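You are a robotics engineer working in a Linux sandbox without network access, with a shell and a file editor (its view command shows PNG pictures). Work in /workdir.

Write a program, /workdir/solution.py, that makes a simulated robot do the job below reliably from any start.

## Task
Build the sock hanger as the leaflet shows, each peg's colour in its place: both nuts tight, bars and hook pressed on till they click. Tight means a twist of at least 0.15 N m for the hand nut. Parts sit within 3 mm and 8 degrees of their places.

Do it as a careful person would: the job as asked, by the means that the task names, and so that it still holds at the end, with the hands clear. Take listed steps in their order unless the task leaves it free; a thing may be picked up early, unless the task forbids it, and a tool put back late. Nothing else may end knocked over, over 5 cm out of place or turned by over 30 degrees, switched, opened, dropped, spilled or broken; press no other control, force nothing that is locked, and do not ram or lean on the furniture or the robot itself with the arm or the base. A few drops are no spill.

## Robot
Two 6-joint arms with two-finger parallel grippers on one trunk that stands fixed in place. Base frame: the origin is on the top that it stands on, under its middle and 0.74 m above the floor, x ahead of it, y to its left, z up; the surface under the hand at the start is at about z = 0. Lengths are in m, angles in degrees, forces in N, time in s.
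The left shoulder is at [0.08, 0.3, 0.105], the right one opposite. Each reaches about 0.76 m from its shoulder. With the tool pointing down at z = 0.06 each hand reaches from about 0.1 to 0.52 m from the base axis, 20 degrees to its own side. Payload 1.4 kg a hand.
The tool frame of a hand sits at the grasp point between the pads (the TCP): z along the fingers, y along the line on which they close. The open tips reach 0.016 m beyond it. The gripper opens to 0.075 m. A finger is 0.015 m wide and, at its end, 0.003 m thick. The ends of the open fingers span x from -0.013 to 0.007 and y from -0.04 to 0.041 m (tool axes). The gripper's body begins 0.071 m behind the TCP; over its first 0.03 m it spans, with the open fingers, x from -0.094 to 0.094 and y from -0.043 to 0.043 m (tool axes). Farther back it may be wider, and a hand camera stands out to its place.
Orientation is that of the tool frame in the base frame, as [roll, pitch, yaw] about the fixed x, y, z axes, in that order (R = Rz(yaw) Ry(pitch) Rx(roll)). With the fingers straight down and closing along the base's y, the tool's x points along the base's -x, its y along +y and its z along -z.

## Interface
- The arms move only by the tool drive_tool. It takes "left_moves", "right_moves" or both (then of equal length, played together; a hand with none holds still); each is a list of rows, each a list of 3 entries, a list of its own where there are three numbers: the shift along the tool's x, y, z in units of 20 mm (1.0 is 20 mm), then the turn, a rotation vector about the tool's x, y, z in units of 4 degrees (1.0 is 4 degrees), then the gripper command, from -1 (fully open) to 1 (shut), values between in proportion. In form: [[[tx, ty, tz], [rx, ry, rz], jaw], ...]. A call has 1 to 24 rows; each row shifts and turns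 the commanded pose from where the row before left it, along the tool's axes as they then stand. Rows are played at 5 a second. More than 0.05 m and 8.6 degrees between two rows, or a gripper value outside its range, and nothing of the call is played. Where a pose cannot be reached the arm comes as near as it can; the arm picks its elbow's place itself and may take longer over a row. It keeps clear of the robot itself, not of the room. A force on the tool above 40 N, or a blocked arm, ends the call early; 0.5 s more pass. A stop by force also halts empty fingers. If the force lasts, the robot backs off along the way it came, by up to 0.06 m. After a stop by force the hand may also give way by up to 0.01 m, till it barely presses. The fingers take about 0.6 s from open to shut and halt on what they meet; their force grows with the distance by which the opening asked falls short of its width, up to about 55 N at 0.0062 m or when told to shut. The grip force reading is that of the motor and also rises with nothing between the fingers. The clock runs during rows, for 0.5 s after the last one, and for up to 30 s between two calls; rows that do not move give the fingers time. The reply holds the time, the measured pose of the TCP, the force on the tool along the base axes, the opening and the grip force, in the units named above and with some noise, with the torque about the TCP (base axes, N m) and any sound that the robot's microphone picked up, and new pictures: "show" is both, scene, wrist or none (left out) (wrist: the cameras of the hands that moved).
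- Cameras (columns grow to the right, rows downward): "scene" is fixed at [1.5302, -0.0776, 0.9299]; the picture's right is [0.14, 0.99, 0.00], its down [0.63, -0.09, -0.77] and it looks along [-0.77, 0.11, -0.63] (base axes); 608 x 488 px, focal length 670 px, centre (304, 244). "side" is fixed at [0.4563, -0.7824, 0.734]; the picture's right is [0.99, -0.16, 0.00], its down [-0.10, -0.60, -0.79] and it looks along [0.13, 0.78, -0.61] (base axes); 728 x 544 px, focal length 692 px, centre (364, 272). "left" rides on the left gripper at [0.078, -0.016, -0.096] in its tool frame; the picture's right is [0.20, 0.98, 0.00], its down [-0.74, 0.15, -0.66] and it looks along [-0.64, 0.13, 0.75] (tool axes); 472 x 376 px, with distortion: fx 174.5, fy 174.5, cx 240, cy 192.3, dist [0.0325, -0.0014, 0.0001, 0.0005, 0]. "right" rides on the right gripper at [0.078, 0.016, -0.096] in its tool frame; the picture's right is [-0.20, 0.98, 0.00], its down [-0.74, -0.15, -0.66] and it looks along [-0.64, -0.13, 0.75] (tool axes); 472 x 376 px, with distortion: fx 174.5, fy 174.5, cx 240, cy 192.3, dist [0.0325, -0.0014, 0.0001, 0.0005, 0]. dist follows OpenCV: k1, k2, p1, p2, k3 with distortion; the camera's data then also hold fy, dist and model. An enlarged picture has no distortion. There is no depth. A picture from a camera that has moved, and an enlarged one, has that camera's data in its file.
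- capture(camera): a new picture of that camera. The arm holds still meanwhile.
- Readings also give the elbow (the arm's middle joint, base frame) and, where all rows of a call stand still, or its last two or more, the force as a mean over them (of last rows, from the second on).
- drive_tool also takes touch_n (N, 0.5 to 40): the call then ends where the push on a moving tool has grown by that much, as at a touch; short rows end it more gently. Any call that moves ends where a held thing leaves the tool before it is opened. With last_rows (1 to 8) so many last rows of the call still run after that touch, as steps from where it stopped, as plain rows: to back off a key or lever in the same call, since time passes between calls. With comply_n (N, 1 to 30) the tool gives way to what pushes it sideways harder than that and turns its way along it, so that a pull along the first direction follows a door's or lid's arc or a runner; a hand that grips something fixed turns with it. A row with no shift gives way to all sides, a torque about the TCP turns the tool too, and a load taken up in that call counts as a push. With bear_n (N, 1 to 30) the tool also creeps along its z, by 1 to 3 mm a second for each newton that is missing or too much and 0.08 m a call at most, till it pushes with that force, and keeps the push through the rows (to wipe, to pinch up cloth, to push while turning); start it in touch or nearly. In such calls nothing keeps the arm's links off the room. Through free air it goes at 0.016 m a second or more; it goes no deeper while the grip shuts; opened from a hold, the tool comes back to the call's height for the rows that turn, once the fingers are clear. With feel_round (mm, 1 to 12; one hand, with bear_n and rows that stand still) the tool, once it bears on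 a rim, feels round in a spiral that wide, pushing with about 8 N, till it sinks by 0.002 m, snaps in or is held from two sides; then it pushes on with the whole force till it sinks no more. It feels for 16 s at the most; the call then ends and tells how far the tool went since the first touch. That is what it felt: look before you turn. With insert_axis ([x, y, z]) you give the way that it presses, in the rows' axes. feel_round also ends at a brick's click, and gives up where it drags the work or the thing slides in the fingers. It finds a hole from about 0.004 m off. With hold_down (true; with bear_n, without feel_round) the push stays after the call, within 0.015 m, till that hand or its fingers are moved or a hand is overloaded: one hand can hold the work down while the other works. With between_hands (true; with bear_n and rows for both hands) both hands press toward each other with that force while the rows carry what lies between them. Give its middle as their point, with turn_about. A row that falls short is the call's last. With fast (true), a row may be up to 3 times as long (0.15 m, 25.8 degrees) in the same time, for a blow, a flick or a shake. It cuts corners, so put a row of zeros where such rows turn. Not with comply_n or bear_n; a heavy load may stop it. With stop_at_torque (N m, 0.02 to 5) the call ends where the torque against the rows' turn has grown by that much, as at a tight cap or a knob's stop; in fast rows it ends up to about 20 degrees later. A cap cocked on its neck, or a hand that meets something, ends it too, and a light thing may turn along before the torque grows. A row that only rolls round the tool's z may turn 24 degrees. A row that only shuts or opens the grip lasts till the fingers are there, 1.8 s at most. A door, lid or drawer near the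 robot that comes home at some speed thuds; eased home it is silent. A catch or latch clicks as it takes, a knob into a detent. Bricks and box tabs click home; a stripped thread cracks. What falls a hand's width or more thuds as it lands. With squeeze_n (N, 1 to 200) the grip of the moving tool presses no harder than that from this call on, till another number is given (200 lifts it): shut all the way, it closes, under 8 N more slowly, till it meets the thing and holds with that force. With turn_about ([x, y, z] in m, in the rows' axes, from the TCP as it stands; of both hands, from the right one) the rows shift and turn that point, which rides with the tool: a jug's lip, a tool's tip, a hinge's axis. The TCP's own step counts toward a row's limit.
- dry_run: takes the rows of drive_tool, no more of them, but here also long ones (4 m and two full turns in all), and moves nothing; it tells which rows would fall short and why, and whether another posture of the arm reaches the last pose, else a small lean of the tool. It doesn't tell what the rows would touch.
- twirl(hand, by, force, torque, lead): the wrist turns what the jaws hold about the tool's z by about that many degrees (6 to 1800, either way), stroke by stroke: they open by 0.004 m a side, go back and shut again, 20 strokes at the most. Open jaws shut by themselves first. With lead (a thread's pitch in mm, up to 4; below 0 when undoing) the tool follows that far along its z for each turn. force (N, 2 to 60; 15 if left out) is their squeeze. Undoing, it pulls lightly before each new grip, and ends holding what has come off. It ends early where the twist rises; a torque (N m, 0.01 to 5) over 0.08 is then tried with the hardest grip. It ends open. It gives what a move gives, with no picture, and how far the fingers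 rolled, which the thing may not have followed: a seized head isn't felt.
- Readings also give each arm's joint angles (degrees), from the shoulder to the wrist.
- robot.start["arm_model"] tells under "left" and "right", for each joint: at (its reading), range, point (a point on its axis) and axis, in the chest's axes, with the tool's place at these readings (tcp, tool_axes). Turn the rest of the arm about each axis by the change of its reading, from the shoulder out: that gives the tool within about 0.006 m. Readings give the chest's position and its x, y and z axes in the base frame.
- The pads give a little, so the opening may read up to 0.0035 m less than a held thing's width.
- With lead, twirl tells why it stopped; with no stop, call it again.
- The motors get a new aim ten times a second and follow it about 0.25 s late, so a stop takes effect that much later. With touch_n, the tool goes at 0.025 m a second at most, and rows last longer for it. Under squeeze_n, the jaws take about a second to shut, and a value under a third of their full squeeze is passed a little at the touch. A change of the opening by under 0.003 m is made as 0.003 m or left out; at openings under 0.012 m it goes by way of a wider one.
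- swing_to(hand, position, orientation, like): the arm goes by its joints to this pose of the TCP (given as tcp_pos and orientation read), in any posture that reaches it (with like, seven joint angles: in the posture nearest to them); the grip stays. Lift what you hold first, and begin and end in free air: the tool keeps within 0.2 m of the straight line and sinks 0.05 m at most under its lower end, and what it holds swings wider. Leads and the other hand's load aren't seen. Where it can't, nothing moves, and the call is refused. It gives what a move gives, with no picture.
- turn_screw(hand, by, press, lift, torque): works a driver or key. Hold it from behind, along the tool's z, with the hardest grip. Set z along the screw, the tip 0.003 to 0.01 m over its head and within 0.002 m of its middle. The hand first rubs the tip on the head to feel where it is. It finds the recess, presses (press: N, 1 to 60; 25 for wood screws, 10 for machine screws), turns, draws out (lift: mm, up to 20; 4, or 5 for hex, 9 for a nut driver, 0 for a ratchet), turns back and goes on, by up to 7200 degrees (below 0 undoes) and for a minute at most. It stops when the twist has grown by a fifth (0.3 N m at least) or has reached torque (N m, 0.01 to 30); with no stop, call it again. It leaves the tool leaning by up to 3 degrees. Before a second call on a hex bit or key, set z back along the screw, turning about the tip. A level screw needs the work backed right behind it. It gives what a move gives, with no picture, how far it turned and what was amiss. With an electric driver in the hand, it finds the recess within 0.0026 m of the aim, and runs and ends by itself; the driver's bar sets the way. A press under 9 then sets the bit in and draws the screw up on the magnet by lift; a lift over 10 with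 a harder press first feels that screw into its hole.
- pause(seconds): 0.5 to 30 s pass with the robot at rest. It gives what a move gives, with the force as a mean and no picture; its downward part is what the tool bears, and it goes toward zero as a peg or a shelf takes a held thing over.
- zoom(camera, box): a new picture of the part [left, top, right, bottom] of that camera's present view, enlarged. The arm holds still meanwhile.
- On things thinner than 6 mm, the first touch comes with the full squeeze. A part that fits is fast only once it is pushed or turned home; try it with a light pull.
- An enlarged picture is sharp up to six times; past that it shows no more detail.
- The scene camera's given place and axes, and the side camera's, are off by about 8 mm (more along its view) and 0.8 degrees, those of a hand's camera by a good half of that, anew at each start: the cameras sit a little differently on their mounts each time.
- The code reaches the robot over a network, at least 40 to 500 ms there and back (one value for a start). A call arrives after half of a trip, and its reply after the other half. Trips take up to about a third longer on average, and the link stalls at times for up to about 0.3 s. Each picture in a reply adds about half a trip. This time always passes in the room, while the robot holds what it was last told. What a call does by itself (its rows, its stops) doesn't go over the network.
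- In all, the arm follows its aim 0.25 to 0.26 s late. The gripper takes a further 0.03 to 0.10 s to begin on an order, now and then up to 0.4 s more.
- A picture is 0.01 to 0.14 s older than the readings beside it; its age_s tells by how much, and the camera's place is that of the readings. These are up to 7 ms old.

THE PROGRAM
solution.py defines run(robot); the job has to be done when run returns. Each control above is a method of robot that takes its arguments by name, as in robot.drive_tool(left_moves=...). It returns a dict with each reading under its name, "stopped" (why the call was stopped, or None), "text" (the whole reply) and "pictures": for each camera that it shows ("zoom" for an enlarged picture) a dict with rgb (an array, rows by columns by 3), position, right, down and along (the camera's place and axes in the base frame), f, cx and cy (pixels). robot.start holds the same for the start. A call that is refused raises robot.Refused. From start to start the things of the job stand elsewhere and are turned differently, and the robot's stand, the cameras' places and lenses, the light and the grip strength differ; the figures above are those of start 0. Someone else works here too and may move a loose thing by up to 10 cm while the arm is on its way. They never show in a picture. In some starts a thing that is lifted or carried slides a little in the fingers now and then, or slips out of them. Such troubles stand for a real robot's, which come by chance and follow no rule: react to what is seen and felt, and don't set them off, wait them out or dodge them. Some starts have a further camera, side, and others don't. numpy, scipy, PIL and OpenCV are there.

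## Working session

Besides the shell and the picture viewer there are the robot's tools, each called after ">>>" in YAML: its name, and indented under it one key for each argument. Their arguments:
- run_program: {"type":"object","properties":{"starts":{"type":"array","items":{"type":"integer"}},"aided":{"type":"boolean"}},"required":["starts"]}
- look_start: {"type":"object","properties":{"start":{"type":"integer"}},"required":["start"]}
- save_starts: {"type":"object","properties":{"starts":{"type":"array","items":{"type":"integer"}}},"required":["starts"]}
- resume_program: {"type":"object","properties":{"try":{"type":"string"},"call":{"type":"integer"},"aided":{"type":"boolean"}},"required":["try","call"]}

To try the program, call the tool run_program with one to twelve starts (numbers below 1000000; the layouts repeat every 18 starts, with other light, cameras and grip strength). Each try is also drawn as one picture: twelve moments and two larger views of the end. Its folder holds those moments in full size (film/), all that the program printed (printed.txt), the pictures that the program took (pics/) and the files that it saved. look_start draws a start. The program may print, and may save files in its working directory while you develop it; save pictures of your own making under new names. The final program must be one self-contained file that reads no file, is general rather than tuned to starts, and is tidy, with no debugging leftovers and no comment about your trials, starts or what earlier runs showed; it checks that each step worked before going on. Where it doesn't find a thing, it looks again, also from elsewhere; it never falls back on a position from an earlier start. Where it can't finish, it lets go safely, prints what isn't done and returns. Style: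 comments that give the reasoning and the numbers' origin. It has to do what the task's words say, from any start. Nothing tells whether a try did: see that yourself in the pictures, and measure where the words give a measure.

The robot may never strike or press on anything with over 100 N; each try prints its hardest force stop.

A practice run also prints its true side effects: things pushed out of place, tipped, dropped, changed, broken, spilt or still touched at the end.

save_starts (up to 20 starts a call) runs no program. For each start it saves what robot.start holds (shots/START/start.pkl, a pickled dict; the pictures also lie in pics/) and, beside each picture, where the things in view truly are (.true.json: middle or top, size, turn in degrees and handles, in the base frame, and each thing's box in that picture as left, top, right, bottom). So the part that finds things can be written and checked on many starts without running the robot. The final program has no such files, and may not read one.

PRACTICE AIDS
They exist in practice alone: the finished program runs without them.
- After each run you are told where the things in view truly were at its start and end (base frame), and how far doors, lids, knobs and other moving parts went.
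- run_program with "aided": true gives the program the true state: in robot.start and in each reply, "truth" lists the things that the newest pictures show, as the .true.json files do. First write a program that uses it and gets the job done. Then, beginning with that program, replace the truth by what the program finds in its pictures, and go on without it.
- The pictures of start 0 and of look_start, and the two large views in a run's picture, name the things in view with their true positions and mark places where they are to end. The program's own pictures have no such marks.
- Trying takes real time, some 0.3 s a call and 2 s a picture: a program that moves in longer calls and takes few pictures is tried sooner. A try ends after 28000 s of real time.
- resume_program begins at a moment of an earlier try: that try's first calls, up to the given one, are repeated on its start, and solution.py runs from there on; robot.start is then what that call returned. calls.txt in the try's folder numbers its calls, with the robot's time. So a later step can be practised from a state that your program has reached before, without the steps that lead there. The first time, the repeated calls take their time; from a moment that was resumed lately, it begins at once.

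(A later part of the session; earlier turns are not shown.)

```bash
cd /workdir && cat src/30_vision.py src/40_kinematics.py
```

```text
# ---------------------------------------------------------------- fitting shapes to pictures

class Frame:
    """A pose that is known only so well (cov), perhaps riding on another frame."""

    def __init__(self, T, cov=None, parent=None, shape=None, name=''):
        self.T, self.cov, self.parent, self.shape, self.name = T, cov, parent, shape, name

    def world(self):
        return self.T if self.parent is None else self.parent.world() @ self.T

    def chain(self):
        return [self] + (self.parent.chain() if self.parent else [])


def colour_features(rgb):
    """Log brightness and two chroma values; shading changes only the first."""
    rgb = np.asarray(rgb, np.float32) + 14  # the offset keeps the grain of dark areas small
    total = rgb.sum(-1)
    return np.stack([0.5 * np.log(total), 2.2 * (rgb[..., 0] - rgb[..., 2]) / total,
                     1.3 * (2 * rgb[..., 1] - rgb[..., 0] - rgb[..., 2]) / total], -1)


PAINT_FEATURES = colour_features(list(PAINT.values()))


def camera_pose(picture):
    axes = np.array([picture['right'], picture['down'], picture['along']], float).T
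    return pose(Rotation.from_matrix(axes).as_matrix(), picture['position'])


class View:
    """A picture without distortion, and the frame of the camera that took it."""

    def __init__(self, picture, eye):
        self.rgb, self.eye = np.asarray(picture['rgb']), eye
        self.f, self.centre = picture['f'], np.array([picture['cx'], picture['cy']]) - 0.5
        self.size = np.array(self.rgb.shape[1::-1])
        self.blurred = {}

    def features(self, blur):
        if blur not in self.blurred:
            self.blurred[blur] = colour_features(cv2.GaussianBlur(self.rgb.astype(np.float32), (0, 0), blur))
        return self.blurred[blur]

    def pixels(self, points):
        local = apply(inv(self.eye.world()), points)
        return self.centre + self.f * local[..., :2] / np.maximum(local[..., 2:], 1e-3)

    def rays(self, pixels):
        flat = (np.asarray(pixels, float) - self.centre) / self.f
        return unit(np.concatenate([flat, np.ones_like(flat[..., :1])], -1)) @ self.eye.world()[:3, :3].T

    def shows(self, body):
        """Whether the ball round a body reaches into the picture."""
        x, y, z = apply(inv(self.eye.world()) @ body.world(), body.shape.middle)
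        low, high = -self.centre / self.f, (self.size - self.centre) / self.f
        inside = np.r_[(x, y) - low * z, high * z - (x, y)] / np.hypot(1, np.r_[low, high])
        return min(inside.min(), z) > -body.shape.radius

    def on_level(self, pixels, height):
        rays, origin = self.rays(pixels), self.eye.world()[:3, 3]
        return origin + rays * (height - origin[2]) / rays[..., 2:]


def first_hits(bodies, origin, rays, own=None, skip=None):
    distance, paint = np.full(len(rays), np.inf), np.full(len(rays), -1)
    for body in bodies:
        T = body.world()
        start = (origin - T[:3, 3]) @ T[:3, :3]
        to_middle = T[:3, :3] @ (body.shape.middle - start)
        beside = to_middle @ to_middle - np.maximum(rays @ to_middle, 0) ** 2
        near = np.nonzero(beside < body.shape.radius ** 2)[0]
        if len(near):
            d, p = body.shape.cast(start, rays[near] @ T[:3, :3], skip[near] if body is own else None)
            paint[near], distance[near] = np.where(d < distance[near], p, paint[near]), np.minimum(d, distance[near])
    return distance, paint


class Outline:
    """Points along those edges of a body that a view should show, with the colour step
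    that is to be expected across each."""

    def __init__(self, view, body, scene, spacing):
        self.view, self.body = view, body
        shape, to_body = body.shape, inv(body.world()) @ view.eye.world()
        eye, to_cam = to_body[:3, 3], inv(to_body)
        sight = (shape.a + shape.b) / 2 - eye
        front1, front2 = np.sum(shape.n1 * sight, 1) < 0, np.sum(shape.n2 * sight, 1) < 0
        edges = np.nonzero(shape.drawn & ((front1 != front2) | (front1 & shape.sharp)))[0]
        a, b = apply(to_cam, shape.a[edges]), apply(to_cam, shape.b[edges])

        # Cut the edges to the field of view, then space the points evenly in the picture.
        low, high = (4 - view.centre) / view.f, (view.size - 5 - view.centre) / view.f
        walls = np.array([[1, 0, -low[0]], [-1, 0, high[0]], [0, 1, -low[1]], [0, -1, high[1]], [0, 0, 1]]).T
        room_a, room_b = (p @ walls - [0, 0, 0, 0, 0.015] for p in (a, b))
        cut = room_a / np.where(room_a == room_b, 1e-12, room_a - room_b)
        t0, t1 = np.where(room_a < 0, cut, 0).max(1), np.where(room_b < 0, cut, 1).min(1)
        keep = (t0 < t1) & ~((room_a < 0) & (room_b < 0)).any(1)
        edges, a, b, t0, t1 = edges[keep], a[keep], b[keep], t0[keep], t1[keep]
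        a, b = a + t0[:, None] * (b - a), a + t1[:, None] * (b - a)
        length = view.f * np.linalg.norm(a[:, :2] / a[:, 2:] - b[:, :2] / b[:, 2:], axis=1)
        count = np.floor(length / spacing + (edges * 0.618) % 1).astype(int)
        which = np.repeat(np.arange(len(edges)), count)
        s = (np.arange(len(which)) - np.repeat(np.cumsum(count) - count, count) + 0.5) / count[which]
        s = s * a[which, 2] / (s * a[which, 2] + (1 - s) * b[which, 2])
        edge, t = edges[which], t0[which] + s * (t1 - t0)[which]

        # A rounded edge shows where the line of sight grazes it; a crease shows at its crest.
        run = shape.b[edge] - shape.a[edge]
        core = shape.a[edge] + t[:, None] * run
        crest = unit(shape.n1[edge] + shape.n2[edge])
        out = unit(np.cross(run, core - eye))
        out *= np.where(np.sum(out * crest, 1) < 0, -1, 1)[:, None]
        rim = (front1 != front2)[edge]
        bulge = np.where(rim[:, None], out, crest)
        local = core + shape.r[edge, None] * bulge
        sight = (local - eye) @ body.world()[:3, :3].T
        distance = np.linalg.norm(sight, axis=1)
        behind, paint = first_hits(scene, view.eye.world()[:3, 3], unit(sight), body, shape.owner[edge])
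        own = shape.paints[shape.owner[edge]]
        slack = 0.8 * MM + 1.5 * shape.r[edge]
        seen = (behind > distance - slack) & ~((behind < distance + slack) & (paint == own))

        # Shading can reverse a small step in brightness, but hardly a large one, nor one in hue.
        step = np.where((rim & (paint >= 0))[:, None], PAINT_FEATURES[paint] - PAINT_FEATURES[own], 0)
        step[:, 1:] = np.where((rim & (paint < 0))[:, None], -PAINT_FEATURES[own, 1:], step[:, 1:])
        hued = np.linalg.norm(step[:, 1:], axis=1) > 0.3
        step[:, 0] *= np.where(hued, 0.2, np.abs(step[:, 0]) > 0.3)
        step[~hued, 1:] = 0
        self.step = unit(step)[seen]
        self.plain = (rim & (paint != own))[seen]
        self.local, self.edge, self.t, self.bulge = local[seen], edge[seen], t[seen], bulge[seen]
        normal = (out @ to_cam[:3, :3].T)[seen]
        self.normal = unit(normal[:, :2])
        self.start = view.pixels(apply(body.world(), self.local))

    def offsets(self):
        """How far each point lies outside the place where it was drawn (pixels)."""
        return np.sum((self.view.pixels(apply(self.body.world(), self.local)) - self.start) * self.normal, 1)

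    def gradient(self):
        """The change of the offsets as the points move along the base axes."""
        eye = self.view.eye.world()
        cam = apply(inv(eye) @ self.body.world(), self.local)
        rate = np.c_[self.normal, -np.sum(self.normal * cam[:, :2], 1) / cam[:, 2]] * self.view.f / cam[:, 2:]
        return rate @ eye[:3, :3].T

    def jacobian(self, free):
        points, rate = apply(self.body.world(), self.local), self.gradient()
        out = np.zeros((len(points), 6 * len(free)))
        for i, frame in enumerate(free):
            sign = (frame in self.body.chain()) - (frame in self.view.eye.chain())
            if sign:
                T = frame.world()
                out[:, 6 * i:6 * i + 6] = sign * np.c_[rate @ T[:3, :3], np.cross(points - T[:3, 3], rate) @ T[:3, :3]]
        return out

    def profile(self, steps, pitch, blur):
        """How much the picture looks like each point's edge, at `steps` places to either side."""
        along = np.arange(-steps - 1, steps + 2) * pitch
        total = 0
        for aside in (-1.5, 0.0, 1.5):
            at = (self.start + aside * pitch * self.normal[:, ::-1] * (1, -1))[:, None] + along[:, None] * self.normal[:, None]
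            total = total + cv2.remap(self.view.features(blur), at.astype(np.float32), None, cv2.INTER_LINEAR,
                                      borderMode=cv2.BORDER_REPLICATE)
        slope = (total[:, 2:] - total[:, :-2]) * (blur + 0.7) / (6 * pitch)
        size = np.linalg.norm(slope, axis=2)
        agree = np.einsum('nsk,nk->ns', slope, self.step)
        known = self.step.any(1)[:, None]
        return np.where(known, np.clip(agree, 0, None) * 0.6 + 0.4 * size * (agree > 0), 0.6 * size)


def edge_score(strength):
    return strength / (strength + 0.04)  # a slope of 0.04 is a faint edge, some four times the grain


def edge_peaks(strength, pitch, most=4):
    """Places (pixels) and strengths of the best few edges in each profile."""
    mid, before, after = strength[:, 1:-1], strength[:, :-2], strength[:, 2:]
    peak = np.where((mid > before) & (mid >= after) & (mid > 0.012), mid, 0)
    best = np.argsort(-peak, 1)[:, :most]
    mid, before, after, peak = (np.take_along_axis(v, best, 1) for v in (mid, before, after, peak))
    fine = 0.5 * (before - after) / np.minimum(before - 2 * mid + after, -1e-9)
    return (best + 1 - strength.shape[1] // 2 + np.clip(fine, -0.5, 0.5)) * pitch, peak


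class Fit:
    """Moves the free frames, within their uncertainty, till the bodies' edges lie on edges
    in the views. `scene` is all that can hide them or lie behind them."""

    NOISE = 1.2  # pixels; more than an edge's scatter, since neighbouring points err alike

    def __init__(self, views, bodies, scene, free):
        self.views, self.bodies, self.scene, self.free = views, bodies, scene, free
        self.priors = [frame.T.copy() for frame in free]
        self.prior_cov = np.zeros((6 * len(free),) * 2)
        for i, frame in enumerate(free):
            self.prior_cov[6 * i:6 * i + 6, 6 * i:6 * i + 6] = frame.cov
        self.prior_info = np.linalg.inv(self.prior_cov)
        self.cov, self.outlines, self.matched = self.prior_cov, [], {}
        self.random = np.random.default_rng(0)

    def draw(self, spacing):
        drawn = []
        for view in self.views:
            scene = [body for body in self.scene if view.shows(body)]
            drawn += [Outline(view, body, scene, spacing) for body in self.bodies if body in scene]
        self.outlines = [o for o in drawn if len(o.local)]
        return bool(self.outlines)

    def strayed(self):
        return np.concatenate([pose_step(prior, frame.T) for prior, frame in zip(self.priors, self.free)])

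    def move(self, step):
        for i, frame in enumerate(self.free):
            frame.T = step_pose(frame.T, step[6 * i:6 * i + 6])

    def jacobian(self):
        return np.concatenate([o.jacobian(self.free) for o in self.outlines])

    def search(self, scale):
        """Tries many poses at random and closes in on the best; this gets past wrong edges
        that would trap the refinement. Returns how widely it looked (pixels)."""
        if not self.draw(9):
            return 0.0
        J, cov = self.jacobian(), self.prior_cov * scale ** 2
        width = float(np.clip(3 * np.percentile(np.sqrt(np.sum(J @ cov * J, 1)), 80), 4, 90))
        pitch = max(1.0, width / 24)
        steps = int(width / pitch) + 2
        strength = np.concatenate([o.profile(steps, pitch, round(max(1.0, 0.7 * pitch), 1)) for o in self.outlines])
        some = self.random.permutation(len(J))[:500]
        J, score = (J[some] / pitch).astype(np.float32), edge_score(strength[some]).astype(np.float32)
        score -= score.mean(1, keepdims=True)
        score[:, [0, -1]] = 0
        mean, strayed, rows = np.zeros(len(cov)), self.strayed(), np.arange(len(J)) * score.shape[1]
        for soften in (3.0, 2.2, 1.6, 1.2, 0.9, 0.6, 0.4):
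            soft = cv2.GaussianBlur(score, (2 * int(3 * soften) + 3, 1), soften).ravel()
            trials = mean + self.random.standard_normal((1200, len(cov))) @ np.linalg.cholesky(cov).T
            at = np.clip(trials.astype(np.float32) @ J.T + steps + 0.5, 0, 2 * steps).astype(np.int32)
            far = np.sum((trials + strayed) @ self.prior_info * (trials + strayed), 1)
            best = trials[np.argsort(0.1 * far - soft[at + rows].sum(1))[:40]]
            mean, cov = best[:15].mean(0), 1.2 * np.cov(best.T) + 0.08 * cov
        self.move(mean)
        return width

    def refine(self, widths):
        """Least squares on the nearest likely edges, with an ever narrower idea of near."""
        if not self.draw(6):
            return
        steps = int(2.5 * widths[0]) + 2
        place, strength = edge_peaks(np.concatenate([o.profile(steps, 1.0, 0.9) for o in self.outlines]), 1.0)
        merit = edge_score(strength) * np.sqrt(strength / np.maximum(strength[:, :1], 1e-9))
        rows = np.arange(len(place))
        for width in widths:
            J = self.jacobian()
            miss = place - np.concatenate([o.offsets() for o in self.outlines])[:, None]
            likely = merit * np.exp(-0.5 * (miss / width) ** 2)
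            pick = likely.argmax(1)
            miss, weight = miss[rows, pick], likely[rows, pick] / self.NOISE ** 2
            self.cov = np.linalg.inv(J.T * weight @ J + self.prior_info)
            self.move(self.cov @ (J.T @ (weight * miss) - self.prior_info @ self.strayed()))
        self.miss, self.weight = miss, weight
        found = np.split((np.abs(miss) < 1.5) & (strength[rows, pick] > 0.02),
                         np.cumsum([len(o.local) for o in self.outlines])[:-1])
        self.matched = {(o.view, o.body): hit[o.plain] for o, hit in zip(self.outlines, found)}

    def solve(self, search=True):
        scale = 1.0
        while search and self.search(scale) > 14 and scale > 0.05:
            scale *= 0.35
        self.refine((4, 3, 2.5, 2))
        self.refine((2, 1.5, 1.2, 1, 1))
        return self

    def support(self, body=None, view=None):
        """Which share of the expected outline was found, and how many points that is of."""
        hits = [hit for (v, b), hit in self.matched.items() if body in (None, b) and view in (None, v)]
        hits = np.concatenate(hits) if hits else np.zeros(0)
        return (float(hits.mean()) if len(hits) else 0.0), len(hits)

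    def cov_of(self, frame):
        i = 6 * self.free.index(frame)
        return self.cov[i:i + 6, i:i + 6]

    def undo(self):
        for frame, prior in zip(self.free, self.priors):
            frame.T = prior.copy()



# ---------------------------------------------------------------- kinematics

# Link lengths (m), worked out from the joint axes in arm_model.
SHOULDER, UPPER_ARM, FOREARM, WRIST = 0.02, 0.264, 0.25224, 0.0739
FOREARM_BEND = 13.76 * DEG
TCP_FROM_WRIST = np.array([0.044, 0.0, 0.1664])


def turns(axis, angles):
    """Rotation matrices about x, y or z (0, 1, 2) for an array of angles."""
    out = np.zeros(np.shape(angles) + (3, 3))
    i, j = (axis + 1) % 3, (axis + 2) % 3
    out[..., axis, axis] = 1
    out[..., i, i] = out[..., j, j] = np.cos(angles)
    out[..., j, i], out[..., i, j] = np.sin(angles), -np.sin(angles)
    return out


def poses(rot, pos):
    rot, pos = np.asarray(rot), np.asarray(pos, float)
    out = np.zeros(np.broadcast_shapes(rot.shape[:-2], pos.shape[:-1]) + (4, 4))
    out[..., :3, :3], out[..., :3, 3], out[..., 3, 3] = rot, pos, 1
    return out


def pointing(heading, tilt, roll=0.0):
    """Tool axes for fingers that lean out of the vertical by `tilt`, toward `heading`."""
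    return turns(2, heading) @ turns(1, np.pi - np.asarray(tilt)) @ turns(2, roll)


class Kinematics:
    """Joint vectors hold the six real joints (radians): swing, shoulder, elbow, wrist pitch,
    wrist yaw and roll, signed alike for both arms. All methods take batches."""

    REAL = [0, 1, 3, 4, 5, 6]
    ZERO = np.array([0, 0, 0, 0, 90, 0])

    def __init__(self, model, chest):
        mirror = np.sign(model['axis'][0][2])
        self.signs = np.array([mirror, 1, 1, 1, mirror, mirror])
        self.base = np.add(chest, [*model['point'][0][:2], model['point'][1][2]]).round(3)
        self.low, self.high = np.sort([self.from_reading(side) for side in np.transpose(model['range'])], 0)

    def from_reading(self, angles):
        return (np.asarray(angles, float)[self.REAL] - self.ZERO) * self.signs * DEG

    def to_reading(self, q):
        return np.insert(q / DEG * self.signs + self.ZERO, 2, 0.0).tolist()

    def chain(self, q):
        """The tool's pose, a point on each joint's axis, and each axis."""
        q = np.moveaxis(np.asarray(q, float), -1, 0)
        swing = turns(2, q[0])
        links = [swing @ turns(1, a) for a in (q[1], q[1] + q[2] - FOREARM_BEND, q[1] + q[2] + q[3])]
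        points = [self.base + 0 * swing[..., 0], self.base + SHOULDER * swing[..., 0]]
        for link, length in zip(links, (UPPER_ARM, FOREARM, WRIST)):
            points.append(points[-1] + length * link[..., 2])
        rot = links[2] @ turns(0, q[4]) @ turns(2, q[5])
        axes = [swing[..., 2]] + 3 * [swing[..., 1]] + [links[2][..., 0], rot[..., 2]]
        return poses(rot, points[-1] + rot @ TCP_FROM_WRIST), np.stack(points + points[-1:], -2), np.stack(axes, -2)

    def tool(self, q):
        return self.chain(q)[0]

    def jacobian(self, q, point=None):
        """Shift of a point on the tool (the TCP if left out) and turn, per radian of each joint."""
        T, points, axes = self.chain(q)
        return np.r_[np.cross(axes, (T[:3, 3] if point is None else point) - points).T, axes.T]

    def joints(self, T):
        """The elbow-up posture for a tool pose; NaN where the arm is too short."""
        rot = T[..., :3, :3]
        wrist = T[..., :3, 3] - rot @ TCP_FROM_WRIST - self.base
        swing = np.arctan2(wrist[..., 1], wrist[..., 0])
        rot = turns(2, -swing) @ rot
        pitch = np.arctan2(rot[..., 0, 2], rot[..., 2, 2]) % (2 * math.pi)
        yaw, roll = -np.arcsin(np.clip(rot[..., 1, 2], -1, 1)), np.arctan2(rot[..., 1, 0], rot[..., 1, 1])
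        out = np.hypot(wrist[..., 0], wrist[..., 1]) - SHOULDER - WRIST * np.sin(pitch)
        up = wrist[..., 2] - WRIST * np.cos(pitch)
        cosine = (out ** 2 + up ** 2 - UPPER_ARM ** 2 - FOREARM ** 2) / (2 * UPPER_ARM * FOREARM)
        bend = np.arccos(np.where(np.abs(cosine) < 1, cosine, np.nan))
        shoulder = np.arctan2(out, up) - np.arctan2(FOREARM * np.sin(bend), UPPER_ARM + FOREARM * np.cos(bend))
        elbow = bend + FOREARM_BEND
        return np.stack([swing, shoulder, elbow, pitch - shoulder - elbow, yaw, roll], -1)

    def margin(self, q):
        """How far the nearest joint is from its stop, a straight elbow counted as one (radians)."""
        room = np.minimum(np.minimum(q - self.low, self.high - q).min(-1), q[..., 2] - FOREARM_BEND - 12 * DEG)
        return np.nan_to_num(room, nan=-1.0)
```

```bash
cd /workdir && cat src/60_arm.py src/70_cell.py
```

```text
# ---------------------------------------------------------------- the arms

class Trouble(Exception):
    """A step did not work out."""


class Camera:
    def __init__(self, name, picture, frame):
        self.name, self.frame = name, frame
        self.f, self.centre = picture['f'], np.array([picture['cx'], picture['cy']])
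        self.size = np.array(np.shape(picture['rgb'])[1::-1])

    def box_round(self, points):
        """The part of the picture that holds these points, in the picture's own shape."""
        local = apply(inv(self.frame.world()), points)
        pixels = np.clip(self.centre + self.f * local[:, :2] / np.maximum(local[:, 2:], 0.01), 0, self.size)
        half = self.size / 2 * np.clip(np.max(np.ptp(pixels, axis=0) / self.size), 1 / 6, 1)
        middle = np.clip((pixels.min(0) + pixels.max(0)) / 2, half, self.size - half)
        return [int(round(v)) for v in (*(middle - half), *(middle + half))]


class Arm:
    """Joint vectors come in three kinds: as aimed (`aim`), as read (`q`), and as they truly are.
    Friction parts the first two; offsets, sag and play part the last two."""

    STIFFNESS = np.array([80, 80, 80, 10, 10, 10])  # N m a radian, from pressing on the mat
    MASSES = np.array([1.3, 0.85, 0.8, 0.8])  # kg, rough: the three links and the hand
    BAND = np.array([0.23, 0.85, 0.45, 0.48, 0.38, 0.3]) * DEG  # how far a joint trails its aim
    SCATTER = np.array([0.1, 0.13, 0.4, 0.38, 0.1, 0.1]) * DEG  # how much that differs from move to move
    BASE, OFFSET, SAG, SLACK, PLAY = (slice(i, i + 6) for i in range(0, 30, 6))
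    SLACK_SIZE = np.array([0.135, 0.01, 0.01, 0.01, 0.06, 0.05]) * DEG  # weight takes it up in the middle joints
    PLAY_SIZE = np.array([0.1, 0.15, 0.2, 0.3, 0.25, 0.25]) * DEG

    def __init__(self, robot, side):
        start, self.robot, self.side = robot.start, robot, side
        self.kin = Kinematics(start['arm_model'][side], start['chest position'])
        self.errors, self.slack = np.zeros(30), np.zeros(6)
        self.errors[self.SLACK] = self.SLACK_SIZE
        self.errors[self.SAG] = np.array([0, 0.1, 0.15, 0.6, 0.6, 0.6]) * DEG
        self.cov = np.diag(np.r_[np.array([8, 8, 3]) * MM, np.array([0.3, 0.3, 1]) * DEG,
                                 np.array([0.5, 1, 1, 1.8, 1.8, 1.8]) * DEG,
                                 np.array([0.01, 0.1, 0.15, 0.8, 0.8, 0.8]) * DEG, 0.5 * self.SLACK_SIZE, self.PLAY_SIZE] ** 2)
        self.lag = np.c_[np.zeros(6), self.BAND]
        self.lag_cov = np.array([np.diag([0.3 * band, 0.25 * band]) ** 2 for band in self.BAND])

        self.hand = Frame(self.tool_reading(start), name=side)
        self.told_mount = inv(self.hand.T) @ camera_pose(start['pictures'][side])
        self.camera = Camera(side, start['pictures'][side], Frame(self.told_mount.copy(), spread(5, 0.5), self.hand))
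        self.palm = Frame(np.eye(4), None, self.hand, palm_shape(self.told_mount), 'palm')
        self.palm_skin = self.palm.shape.skin(16 * MM)
        self.fingers = [Frame(np.eye(4), None, self.hand, FINGER_SHAPES[s], 'finger') for s in (-1, 1)]
        self.links = [Frame(np.eye(4), shape=shape, name='link') for shape in LINK_SHAPES]
        self.foot = Frame(shift(*self.kin.base), shape=FOOT_SHAPE, name='foot')
        self.q = self.kin.joints(self.hand.T)
        self.aim, self.jaw, self.load = None, -1.0, None
        self.bear()
        self.read(start)

    def bodies(self):
        return [self.palm] + self.fingers + self.links

    # --- where the hand truly is

    def bear(self, force=(0, 0, 0), point=(0, 0, 0)):
        """From now on the joints are aimed so as to stand a force (base axes) at a point of the tool."""
        self.outer = np.array(force, float), np.array(point, float)

    def outer_torques(self, q):
        force, point = self.outer
        return force @ self.kin.jacobian(q, apply(self.kin.tool(q), point))[:3]

    def torques(self, q):
        T, points, axes = self.kin.chain(q)
        centres = np.r_[(points[1:4] + points[2:5]) / 2, [apply(T, (-0.035, 0, -0.1))]]
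        weights = np.einsum('jk,jmk->jm', axes, np.cross(centres - points[:, None], -9.81 * UP)) * self.MASSES
        return np.sum(weights * (np.arange(4) >= np.array([0, 0, 1, 2, 3, 3])[:, None]), 1) + self.outer_torques(q)

    def bend(self, q, way=0):
        """True joints less read ones. In its gear's slack a joint lags the way that it last went."""
        return (self.errors[self.OFFSET] + self.errors[self.PLAY] + self.errors[self.SAG] * self.torques(q)
                - self.errors[self.SLACK] * np.where(way, way, self.slack))

    def base(self):
        return step_pose(shift(*self.kin.base), self.errors[self.BASE]) @ shift(*-self.kin.base)

    def joints(self, tools=None):
        """True joints for true tool poses (the present one if left out)."""
        return self.kin.joints(inv(self.base()) @ (self.hand.T if tools is None else tools))

    def reading_for(self, true, way=0):
        return true - self.bend(true - self.bend(self.q), way)

    def error_rates(self):
        """How the hand moves, along its own axes, with each of the errors."""
        true = self.q + self.bend(self.q)
        T, J = self.kin.tool(true), self.kin.jacobian(true)
        base = np.eye(6)
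        base[:3, 3:] = np.cross(np.eye(3), T[:3, 3] - self.kin.base).T
        return np.kron(np.eye(2), T[:3, :3].T) @ np.c_[base, J, J * self.torques(self.q), -J * self.slack, J]

    def set_joints(self, q):
        # The play in the joints is drawn anew over some 20 degrees of motion, and a little at any move.
        kept = 0.97 * math.exp(-np.abs(q - self.q).max() / (20 * DEG)) if np.abs(q - self.q).max() > 0.1 * DEG else 1
        scale = np.ones(30)
        scale[self.PLAY] = kept
        self.errors, self.cov = self.errors * scale, self.cov * np.outer(scale, scale)
        self.cov[self.PLAY, self.PLAY] += np.diag(self.PLAY_SIZE ** 2) * (1 - kept ** 2)
        self.slack = np.clip(self.slack + (q - self.q) / self.SLACK_SIZE, -1, 1)
        self.q = q
        self.place()

    def place(self):
        T, points, axes = self.kin.chain(self.q + self.bend(self.q))
        H = self.error_rates()
        self.hand.T, self.hand.cov = self.base() @ T, H @ self.cov @ H.T + spread(0.05, 0.02)
        for link, a, b in zip(self.links, points[1:], points[2:]):
            link.T = self.base() @ pose(np.c_[np.cross(axes[1], unit(b - a)), axes[1], unit(b - a)], a)

    def learn_place(self, before, cov):
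        """Takes a fitted pose of the hand (it was thought at `before`) into the errors."""
        gain = self.cov @ self.error_rates().T @ np.linalg.inv(self.hand.cov)
        fitted = self.hand.T
        self.cov = self.cov - gain @ (self.hand.cov - cov) @ gain.T
        self.errors = self.errors + gain @ pose_step(before, fitted)
        self.place()
        self.errors[self.PLAY] += np.nan_to_num(self.joints(fitted) - self.joints())
        self.place()

    def tool_reading(self, reply):
        angles = Rotation.from_euler('xyz', reply[self.side + '_orientation'], degrees=True)
        return pose(angles.as_matrix(), reply[self.side + '_tcp_pos'])

    def read(self, reply):
        # The tool's pose is told ten times finer than the joint angles are.
        q = self.kin.joints(self.tool_reading(reply))
        told = self.kin.from_reading(reply[self.side + '_joint angles'])
        self.set_joints(q if np.all(np.abs(q - told) < 0.5 * DEG) else told)
        self.width, self.force = reply[self.side + '_grip_width'], np.array(reply[self.side + '_wrist_force'])
        self.torque = np.array(reply[self.side + '_wrist_torque'])
        for finger, side in zip(self.fingers, (-1, 1)):
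            finger.T = shift(y=side * self.width / 2)

    # --- the arm as an obstacle

    def skin(self, opening):
        return np.concatenate([self.palm_skin] + [FINGER_SKINS[s] + (0, s * opening / 2, 0) for s in (-1, 1)])

    def layout(self, joints):
        """Tool poses, and points along the links, for a batch of true joints."""
        tools, points, _ = self.kin.chain(joints)
        parts = np.linspace(0, 1, 6)[:, None, None, None]
        along = points[:, 1:4] + parts * (points[:, 2:5] - points[:, 1:4])
        return self.base() @ tools, apply(self.base(), np.moveaxis(along, 0, 1).reshape(len(tools), -1, 3))

    # --- moving

    def aim_for(self, q, way=0):
        """The aim that brings the readings to q, for joints that come moving this way (-1, 0 or 1)."""
        return q + self.lag[:, 0] + way * self.lag[:, 1] - self.outer_torques(q) / self.STIFFNESS

    def learn_lag(self, before, way):
        """Each joint that was sent one way shows how far it trails: bias + way * band."""
        drift = min(1.0, 0.003 + np.abs(self.q - before).max() / (60 * DEG))
        for j in range(6):
            cov = self.lag_cov[j] = self.lag_cov[j] + drift * np.diag([0.2, 0.1]) ** 2 * self.BAND[j] ** 2
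            if way[j] and self.aim is not None:
                h = np.array([1, way[j]])
                gain = cov @ h / (h @ cov @ h + self.SCATTER[j] ** 2)
                miss = self.aim[j] - self.aim_for(self.q, way)[j]
                self.lag[j] += gain * np.clip(miss, -3 * self.SCATTER[j], 3 * self.SCATTER[j])
                self.lag_cov[j] = cov - np.outer(gain, h @ cov)
        self.lag = np.clip(self.lag, np.outer(self.BAND, (-2, 0.4)), np.outer(self.BAND, (2, 2.2)))

    def swing(self, aim):
        """Sets the joints' aim outright, whatever it was before."""
        T = self.kin.tool(aim)
        try:
            reply = self.robot.swing_to(hand=self.side, position=T[:3, 3].tolist(), like=self.kin.to_reading(aim),
                                        orientation=Rotation.from_matrix(T[:3, :3]).as_euler('xyz', degrees=True).tolist())
        except self.robot.Refused as refusal:
            raise Trouble(f'the {self.side} arm would not move ({refusal})')
        self.aim = aim
        return self.took(reply)

    def took(self, reply):
        self.read(reply)
        if reply['stopped'] or any(key.startswith(self.side + ' hand out of reach') for key in reply):
            self.aim = None  # the robot has changed the aim, and doesn't tell to what
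        return reply

    def nudge(self, T, free=True):
        """One step to a tool pose, each joint aimed past its mark by what friction holds back.
        A joint that is right already is aimed at its place, where friction keeps it."""
        true = self.joints(T)
        if self.kin.margin(true) < -6 * DEG:
            raise Trouble(f'out of the {self.side} arm\'s reach')
        before, step = self.q, self.reading_for(true) - self.q
        way = np.sign(step) * (np.abs(step) > 0.3 * self.SCATTER)
        reply = self.swing(self.aim_for(self.reading_for(true, way), way))
        self.learn_lag(before, way * free)
        return reply

    def settle(self, T, within=1.5 * MM, tries=6):
        """Nudges till the TCP is this close to a pose along each axis; every step scatters a little."""
        for _ in range(tries):
            turn = np.linalg.norm(pose_step(self.hand.T, T)[3:])
            if np.all(np.abs(T[:3, 3] - self.hand.T[:3, 3]) < within) and turn < 1.5 * DEG:
                break
            self.nudge(T)

    def play(self, aims, **options):
        """Plays joint aims as rows; an aim that is the present one holds still."""
        if self.aim is None:
            self.swing(self.aim_for(self.q))
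        tools = self.kin.tool(np.array([self.aim] + list(aims)))
        steps = [np.round(pose_step(a, b), 9) for a, b in zip(tools, tools[1:])]
        rows = [[(s[:3] / 0.02).tolist(), (s[3:] / (4 * DEG)).tolist(), float(self.jaw)] for s in steps]
        for first in range(0, len(rows), 24):
            reply = self.robot.drive_tool(**{self.side + '_moves': rows[first:first + 24]}, **options)
            self.aim = aims[:first + 24][-1]
            self.took(reply)
            if self.aim is None:
                break
        return reply

    def follow(self, path, pace=1.0, free=True, **options):
        """Goes along a dense path of true joints, easing in and out."""
        tools = self.kin.tool(path)
        steps = np.array([pose_step(a, b) for a, b in zip(tools, tools[1:])])
        cost = np.maximum(np.linalg.norm(steps[:, :3], axis=1) / 0.038, np.linalg.norm(steps[:, 3:], axis=1) / (6.5 * DEG))
        done = np.r_[0, np.cumsum(np.maximum(cost, np.abs(np.diff(path, axis=0)).max(1) / (9 * DEG)) + 1e-9)] / pace
        count = 2
        while True:
            speed = np.minimum(1, np.minimum(0.45 * np.arange(1, count + 1), 0.3 * np.arange(count, 0, -1)))
            if speed.sum() >= done[-1]:
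                break
            count += 1
        marks = np.cumsum(speed) / speed.sum() * done[-1]
        before, way, aims = self.q, np.zeros(6), []
        stuck = before
        for true in np.transpose([np.interp(marks, done, column) for column in path.T]):
            want = self.reading_for(true)
            way = np.where(np.abs(want - stuck) > 0.15 * DEG, np.sign(want - stuck), way)
            stuck = np.where(np.abs(want - stuck) > 0.15 * DEG, want, stuck)
            aims.append(np.clip(self.aim_for(self.reading_for(true, way), way), self.kin.low, self.kin.high))
        reply = self.play(aims, **options)
        self.slack = np.where(way, way, self.slack)
        self.place()
        self.learn_lag(before, way * free)
        return reply

    def line(self, A, B):
        """True joints along the straight way between two tool poses."""
        step = pose_step(A, B)
        count = int(max(np.linalg.norm(step[:3]) / 0.012, np.linalg.norm(step[3:]) / (3 * DEG))) + 2
        return self.joints(np.array([step_pose(A, part * step) for part in np.linspace(0, 1, count)]))

    def slide(self, T, pace=0.6, **options):
        path = self.line(self.hand.T, T)
        if self.kin.margin(path).min() < -6 * DEG:
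            raise Trouble(f'out of the {self.side} arm\'s reach')
        return self.follow(path, pace, **options)

    def set_jaws(self, opening, squeeze=None):
        self.jaw = float(np.clip(1 - 2 * opening / FULL_OPENING, -1, 1))
        if self.aim is None:
            self.swing(self.aim_for(self.q))
        return self.play([self.aim], **({'squeeze_n': squeeze} if squeeze else {}))


# ---------------------------------------------------------------- the workplace

def cube(middle, half):
    return np.asarray(middle) + np.array(list(np.ndindex(2, 2, 2))) * 2 * np.asarray(half) - half


def spaced(path, step):
    """The same path of joints in even steps."""
    done = np.r_[0, np.cumsum(np.linalg.norm(np.diff(path, axis=0) * (1, 1, 1, 0.6, 0.6, 0.4), axis=1) + 1e-9)]
    marks = np.linspace(0, done[-1], int(done[-1] / step) + 3)
    return np.transpose([np.interp(marks, done, column) for column in path.T])


def relaxed(path, faults):
    """Bends a path, like a taut string, away from where it has faults (Gauss-Newton)."""
    for turn in range(26):
        path = spaced(path, max(5 - 0.17 * turn, 2.2 - 0.02 * turn) * DEG)
        trials = path[1:-1, None] + 0.002 * np.eye(7, 6, -1)
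        miss = faults(trials.reshape(-1, 6)).reshape(len(trials), 7, -1) + 4 * MM
        if turn > 15 and miss.max() < 2.5 * MM:
            break
        weight = (miss[:, :1] > 0) / np.sqrt(1 + np.sum(miss[:, :1] > 0, 2, keepdims=True))
        rates = (miss[:, 1:] - miss[:, :1]) / 0.002 * weight
        bend = np.diff(np.eye(len(path)), 2, axis=0)
        tension = 0.002 * np.kron(bend.T @ bend + 0.01 * np.eye(len(path)), np.eye(6))[6:-6, 6:-6]
        pull = (rates @ (miss[:, :1] * weight).transpose(0, 2, 1)).ravel() + 0.002 * (bend.T @ bend @ path)[1:-1].ravel()
        step = np.linalg.solve(block_diag(*(rates @ rates.transpose(0, 2, 1))) + tension + 0.001 * np.eye(len(pull)), pull)
        path[1:-1] -= np.clip(step, -5 * DEG, 5 * DEG).reshape(-1, 6)
    return path


class Cell:
    """All that is known of the workplace, with the means to look at it and to move in it."""

    HOME = {'left': np.array([-6, -12, 88, 66, 0, 0]) * DEG, 'right': np.array([-55, 20, 50, 60, 0, 0]) * DEG}

    def __init__(self, robot):
        self.robot, pictures = robot, robot.start['pictures']
        self.arms = [Arm(robot, side) for side in ('left', 'right')]
        self.fixed = [Camera(name, pictures[name], Frame(camera_pose(pictures[name]), spread((8, 8, 14), 0.8)))
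                      for name in ('scene', 'side') if name in pictures]
        self.stand = [Frame(np.eye(4), shape=TRUNK_SHAPE, name='trunk')] + [arm.foot for arm in self.arms]
        self.things, self.random = [], np.random.default_rng(0)

    def add(self, name, T, parent=None):
        self.things.append(Frame(T, None, parent, SHAPES[name], name))
        return self.things[-1]

    def scene(self):
        return self.things + self.stand + [body for arm in self.arms for body in arm.bodies()]

    # --- looking

    def snap(self, camera, points=None):
        """An enlarged picture of the region that holds these points (the whole view if left out)."""
        box = [0, 0, *map(int, camera.size)] if points is None else camera.box_round(points)
        picture = self.robot.zoom(camera=camera.name, box=box)['pictures']['zoom']
        for arm in self.arms:
            if arm.camera is camera:
                q = arm.kin.joints(camera_pose(picture) @ inv(arm.told_mount))
                arm.set_joints(q if np.all(np.abs(q - arm.q) < 2 * DEG) else arm.q)
        return View(picture, camera.frame)

    def fit(self, views, free, bodies, search=True):
        """Fits the `free` frames to the views, and with them the cameras and hands concerned."""
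        eyes = [view.eye for view in views]
        arms = [arm for arm in self.arms if any(arm.hand in frame.chain() for frame in eyes + bodies)]
        fixed = [camera.frame for camera in self.fixed if camera.frame in eyes]
        before = [arm.hand.T for arm in arms]
        fit = Fit(views, bodies, self.scene(), [arm.hand for arm in arms] + fixed + free).solve(search)
        fit.keep = lambda: self.keep(fit, arms, before, fixed)
        return fit

    def keep(self, fit, arms, before, fixed):
        # Small faults in the shapes don't average out, so no fit is trusted beyond these floors.
        for arm, T in zip(arms, before):
            cov = fit.cov_of(arm.hand) + spread(0.25, 0.1)
            arm.learn_place(T, np.linalg.inv(np.linalg.inv(cov) + 0.02 * np.linalg.inv(arm.hand.cov)))
        for frame in fixed:
            frame.cov = fit.cov_of(frame) + spread((0.3, 0.3, 1), 0.02)

    def find_mount(self, arm):
        """The fingers, open and nearly shut, show where the camera truly sits on the hand."""
        for opening in (FULL_OPENING, 0.02):
            arm.set_jaws(opening)
            tips = np.concatenate([apply(finger.world(), cube((-0.02, 0, -0.012), (0.032, 0.014, 0.034))) for finger in arm.fingers])
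            fit = Fit([self.snap(arm.camera, tips)], arm.fingers, self.scene(), [arm.camera.frame]).solve()
            if fit.support()[0] < 0.4:
                fit.undo()
                return False
            arm.camera.frame.cov = fit.cov + spread(0.4, 0.1)
        return True

    # --- moving

    def gaps(self, arm, joints, opening, ignore=(), load=None, reach=0.03):
        """The gap from each point of an arm and its load to all else, for a batch of true joints."""
        tools, links = arm.layout(joints)
        skin = arm.skin(opening)
        if load is not None:
            skin = np.r_[skin, apply(load.T, SKINS[load.name])]
        points = skin @ tools[:, :3, :3].transpose(0, 2, 1) + tools[:, None, :3, 3]
        of_skin, of_links = np.minimum(points[..., 2], reach), np.full(links.shape[:2], reach + LINK_RADIUS)
        low, high = points.min(1), points.max(1)
        for body in self.scene():
            if body in ignore or body is arm.load or body in arm.bodies():
                continue
            T = body.world()
            corners = apply(T, cube(body.shape.middle, (body.shape.high - body.shape.low) / 2))
            near = np.nonzero(np.all((high > corners.min(0) - reach) & (low < corners.max(0) + reach), 1))[0]
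            if len(near):
                of_skin[near] = np.minimum(of_skin[near], body.shape.gap(apply(inv(T), points[near]), reach))
            if body is not arm.foot and corners[:, 2].max() > 0.135:
                of_links = np.minimum(of_links, body.shape.gap(apply(inv(T), links), reach + LINK_RADIUS))
        if load is not None and load.shape.radius > 0.15:
            T = tools @ load.T
            of_links = np.minimum(of_links, load.shape.gap((links - T[:, None, :3, 3]) @ T[:, :3, :3], reach + LINK_RADIUS))
        return np.c_[of_skin, of_links - LINK_RADIUS]

    def route(self, arm, goal, opening, room, lean=math.pi):
        """A path of true joints that keeps `room` from things (near its ends, what these have)
        and leans the hand by no more than `lean`."""
        start = arm.joints()
        ends = np.array([start, goal])
        had, tips = self.gaps(arm, ends, opening, load=arm.load, reach=room), arm.kin.tool(ends)
        play = min(4 * DEG, *arm.kin.margin(ends))

        def faults(joints):
            """By how much each demand is missed, in metres or, for angles, as an arc of 0.2 m."""
            tools = arm.kin.tool(joints)
            away = np.linalg.norm(tools[:, None, :3, 3] - tips[:, :3, 3], axis=2)
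            need = np.minimum(room, (had.min(1) - 4 * MM + 0.12 * away).min(1))
            leaning = np.arccos(np.clip((tools[:, :3, :3] @ tips[0, 2, :3])[:, 2], -1, 1))
            return np.c_[need[:, None] - self.gaps(arm, joints, opening, load=arm.load, reach=room + 6 * MM),
                         0.2 * (leaning - lean), 0.2 * (play - 2 * DEG - arm.kin.margin(joints))]

        # Drawing the shoulder back raises the hand from any posture.
        arches = [np.array([start, start - back, goal - back, goal]) for back in np.outer((0, 6, 12, 22), np.eye(6)[1] * DEG)]
        for k, arch in enumerate(arches + arches[::-1]):
            path = spaced(arch if k < len(arches) else relaxed(arch, faults), 1.5 * DEG)
            if all(faults(path[i::5]).max() < max(MM, (k - 3) * 0.13 * had.min()) for i in range(min(5, len(path)))):
                return path
        raise Trouble(f'no free way for the {arm.side} arm')

    def travel(self, arm, T, opening=None, pace=1.0, room=0.018, lean=math.pi):
        goal = arm.joints(T) if np.ndim(T) == 2 else T
        if arm.kin.margin(goal) < -3 * DEG:
            raise Trouble(f'out of the {arm.side} arm\'s reach')
        path = self.route(arm, goal, max(arm.width, opening or 0), room, lean)
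        if opening is not None:
            arm.jaw = 1 - 2 * opening / FULL_OPENING
        reply = arm.follow(path, pace)
        if reply['stopped']:
            raise Trouble(f'the {arm.side} arm was stopped: {reply["stopped"]}')

    def rest(self, arm):
        if np.abs(arm.joints() - self.HOME[arm.side]).max() > 3 * DEG:
            self.travel(arm, self.HOME[arm.side])
```

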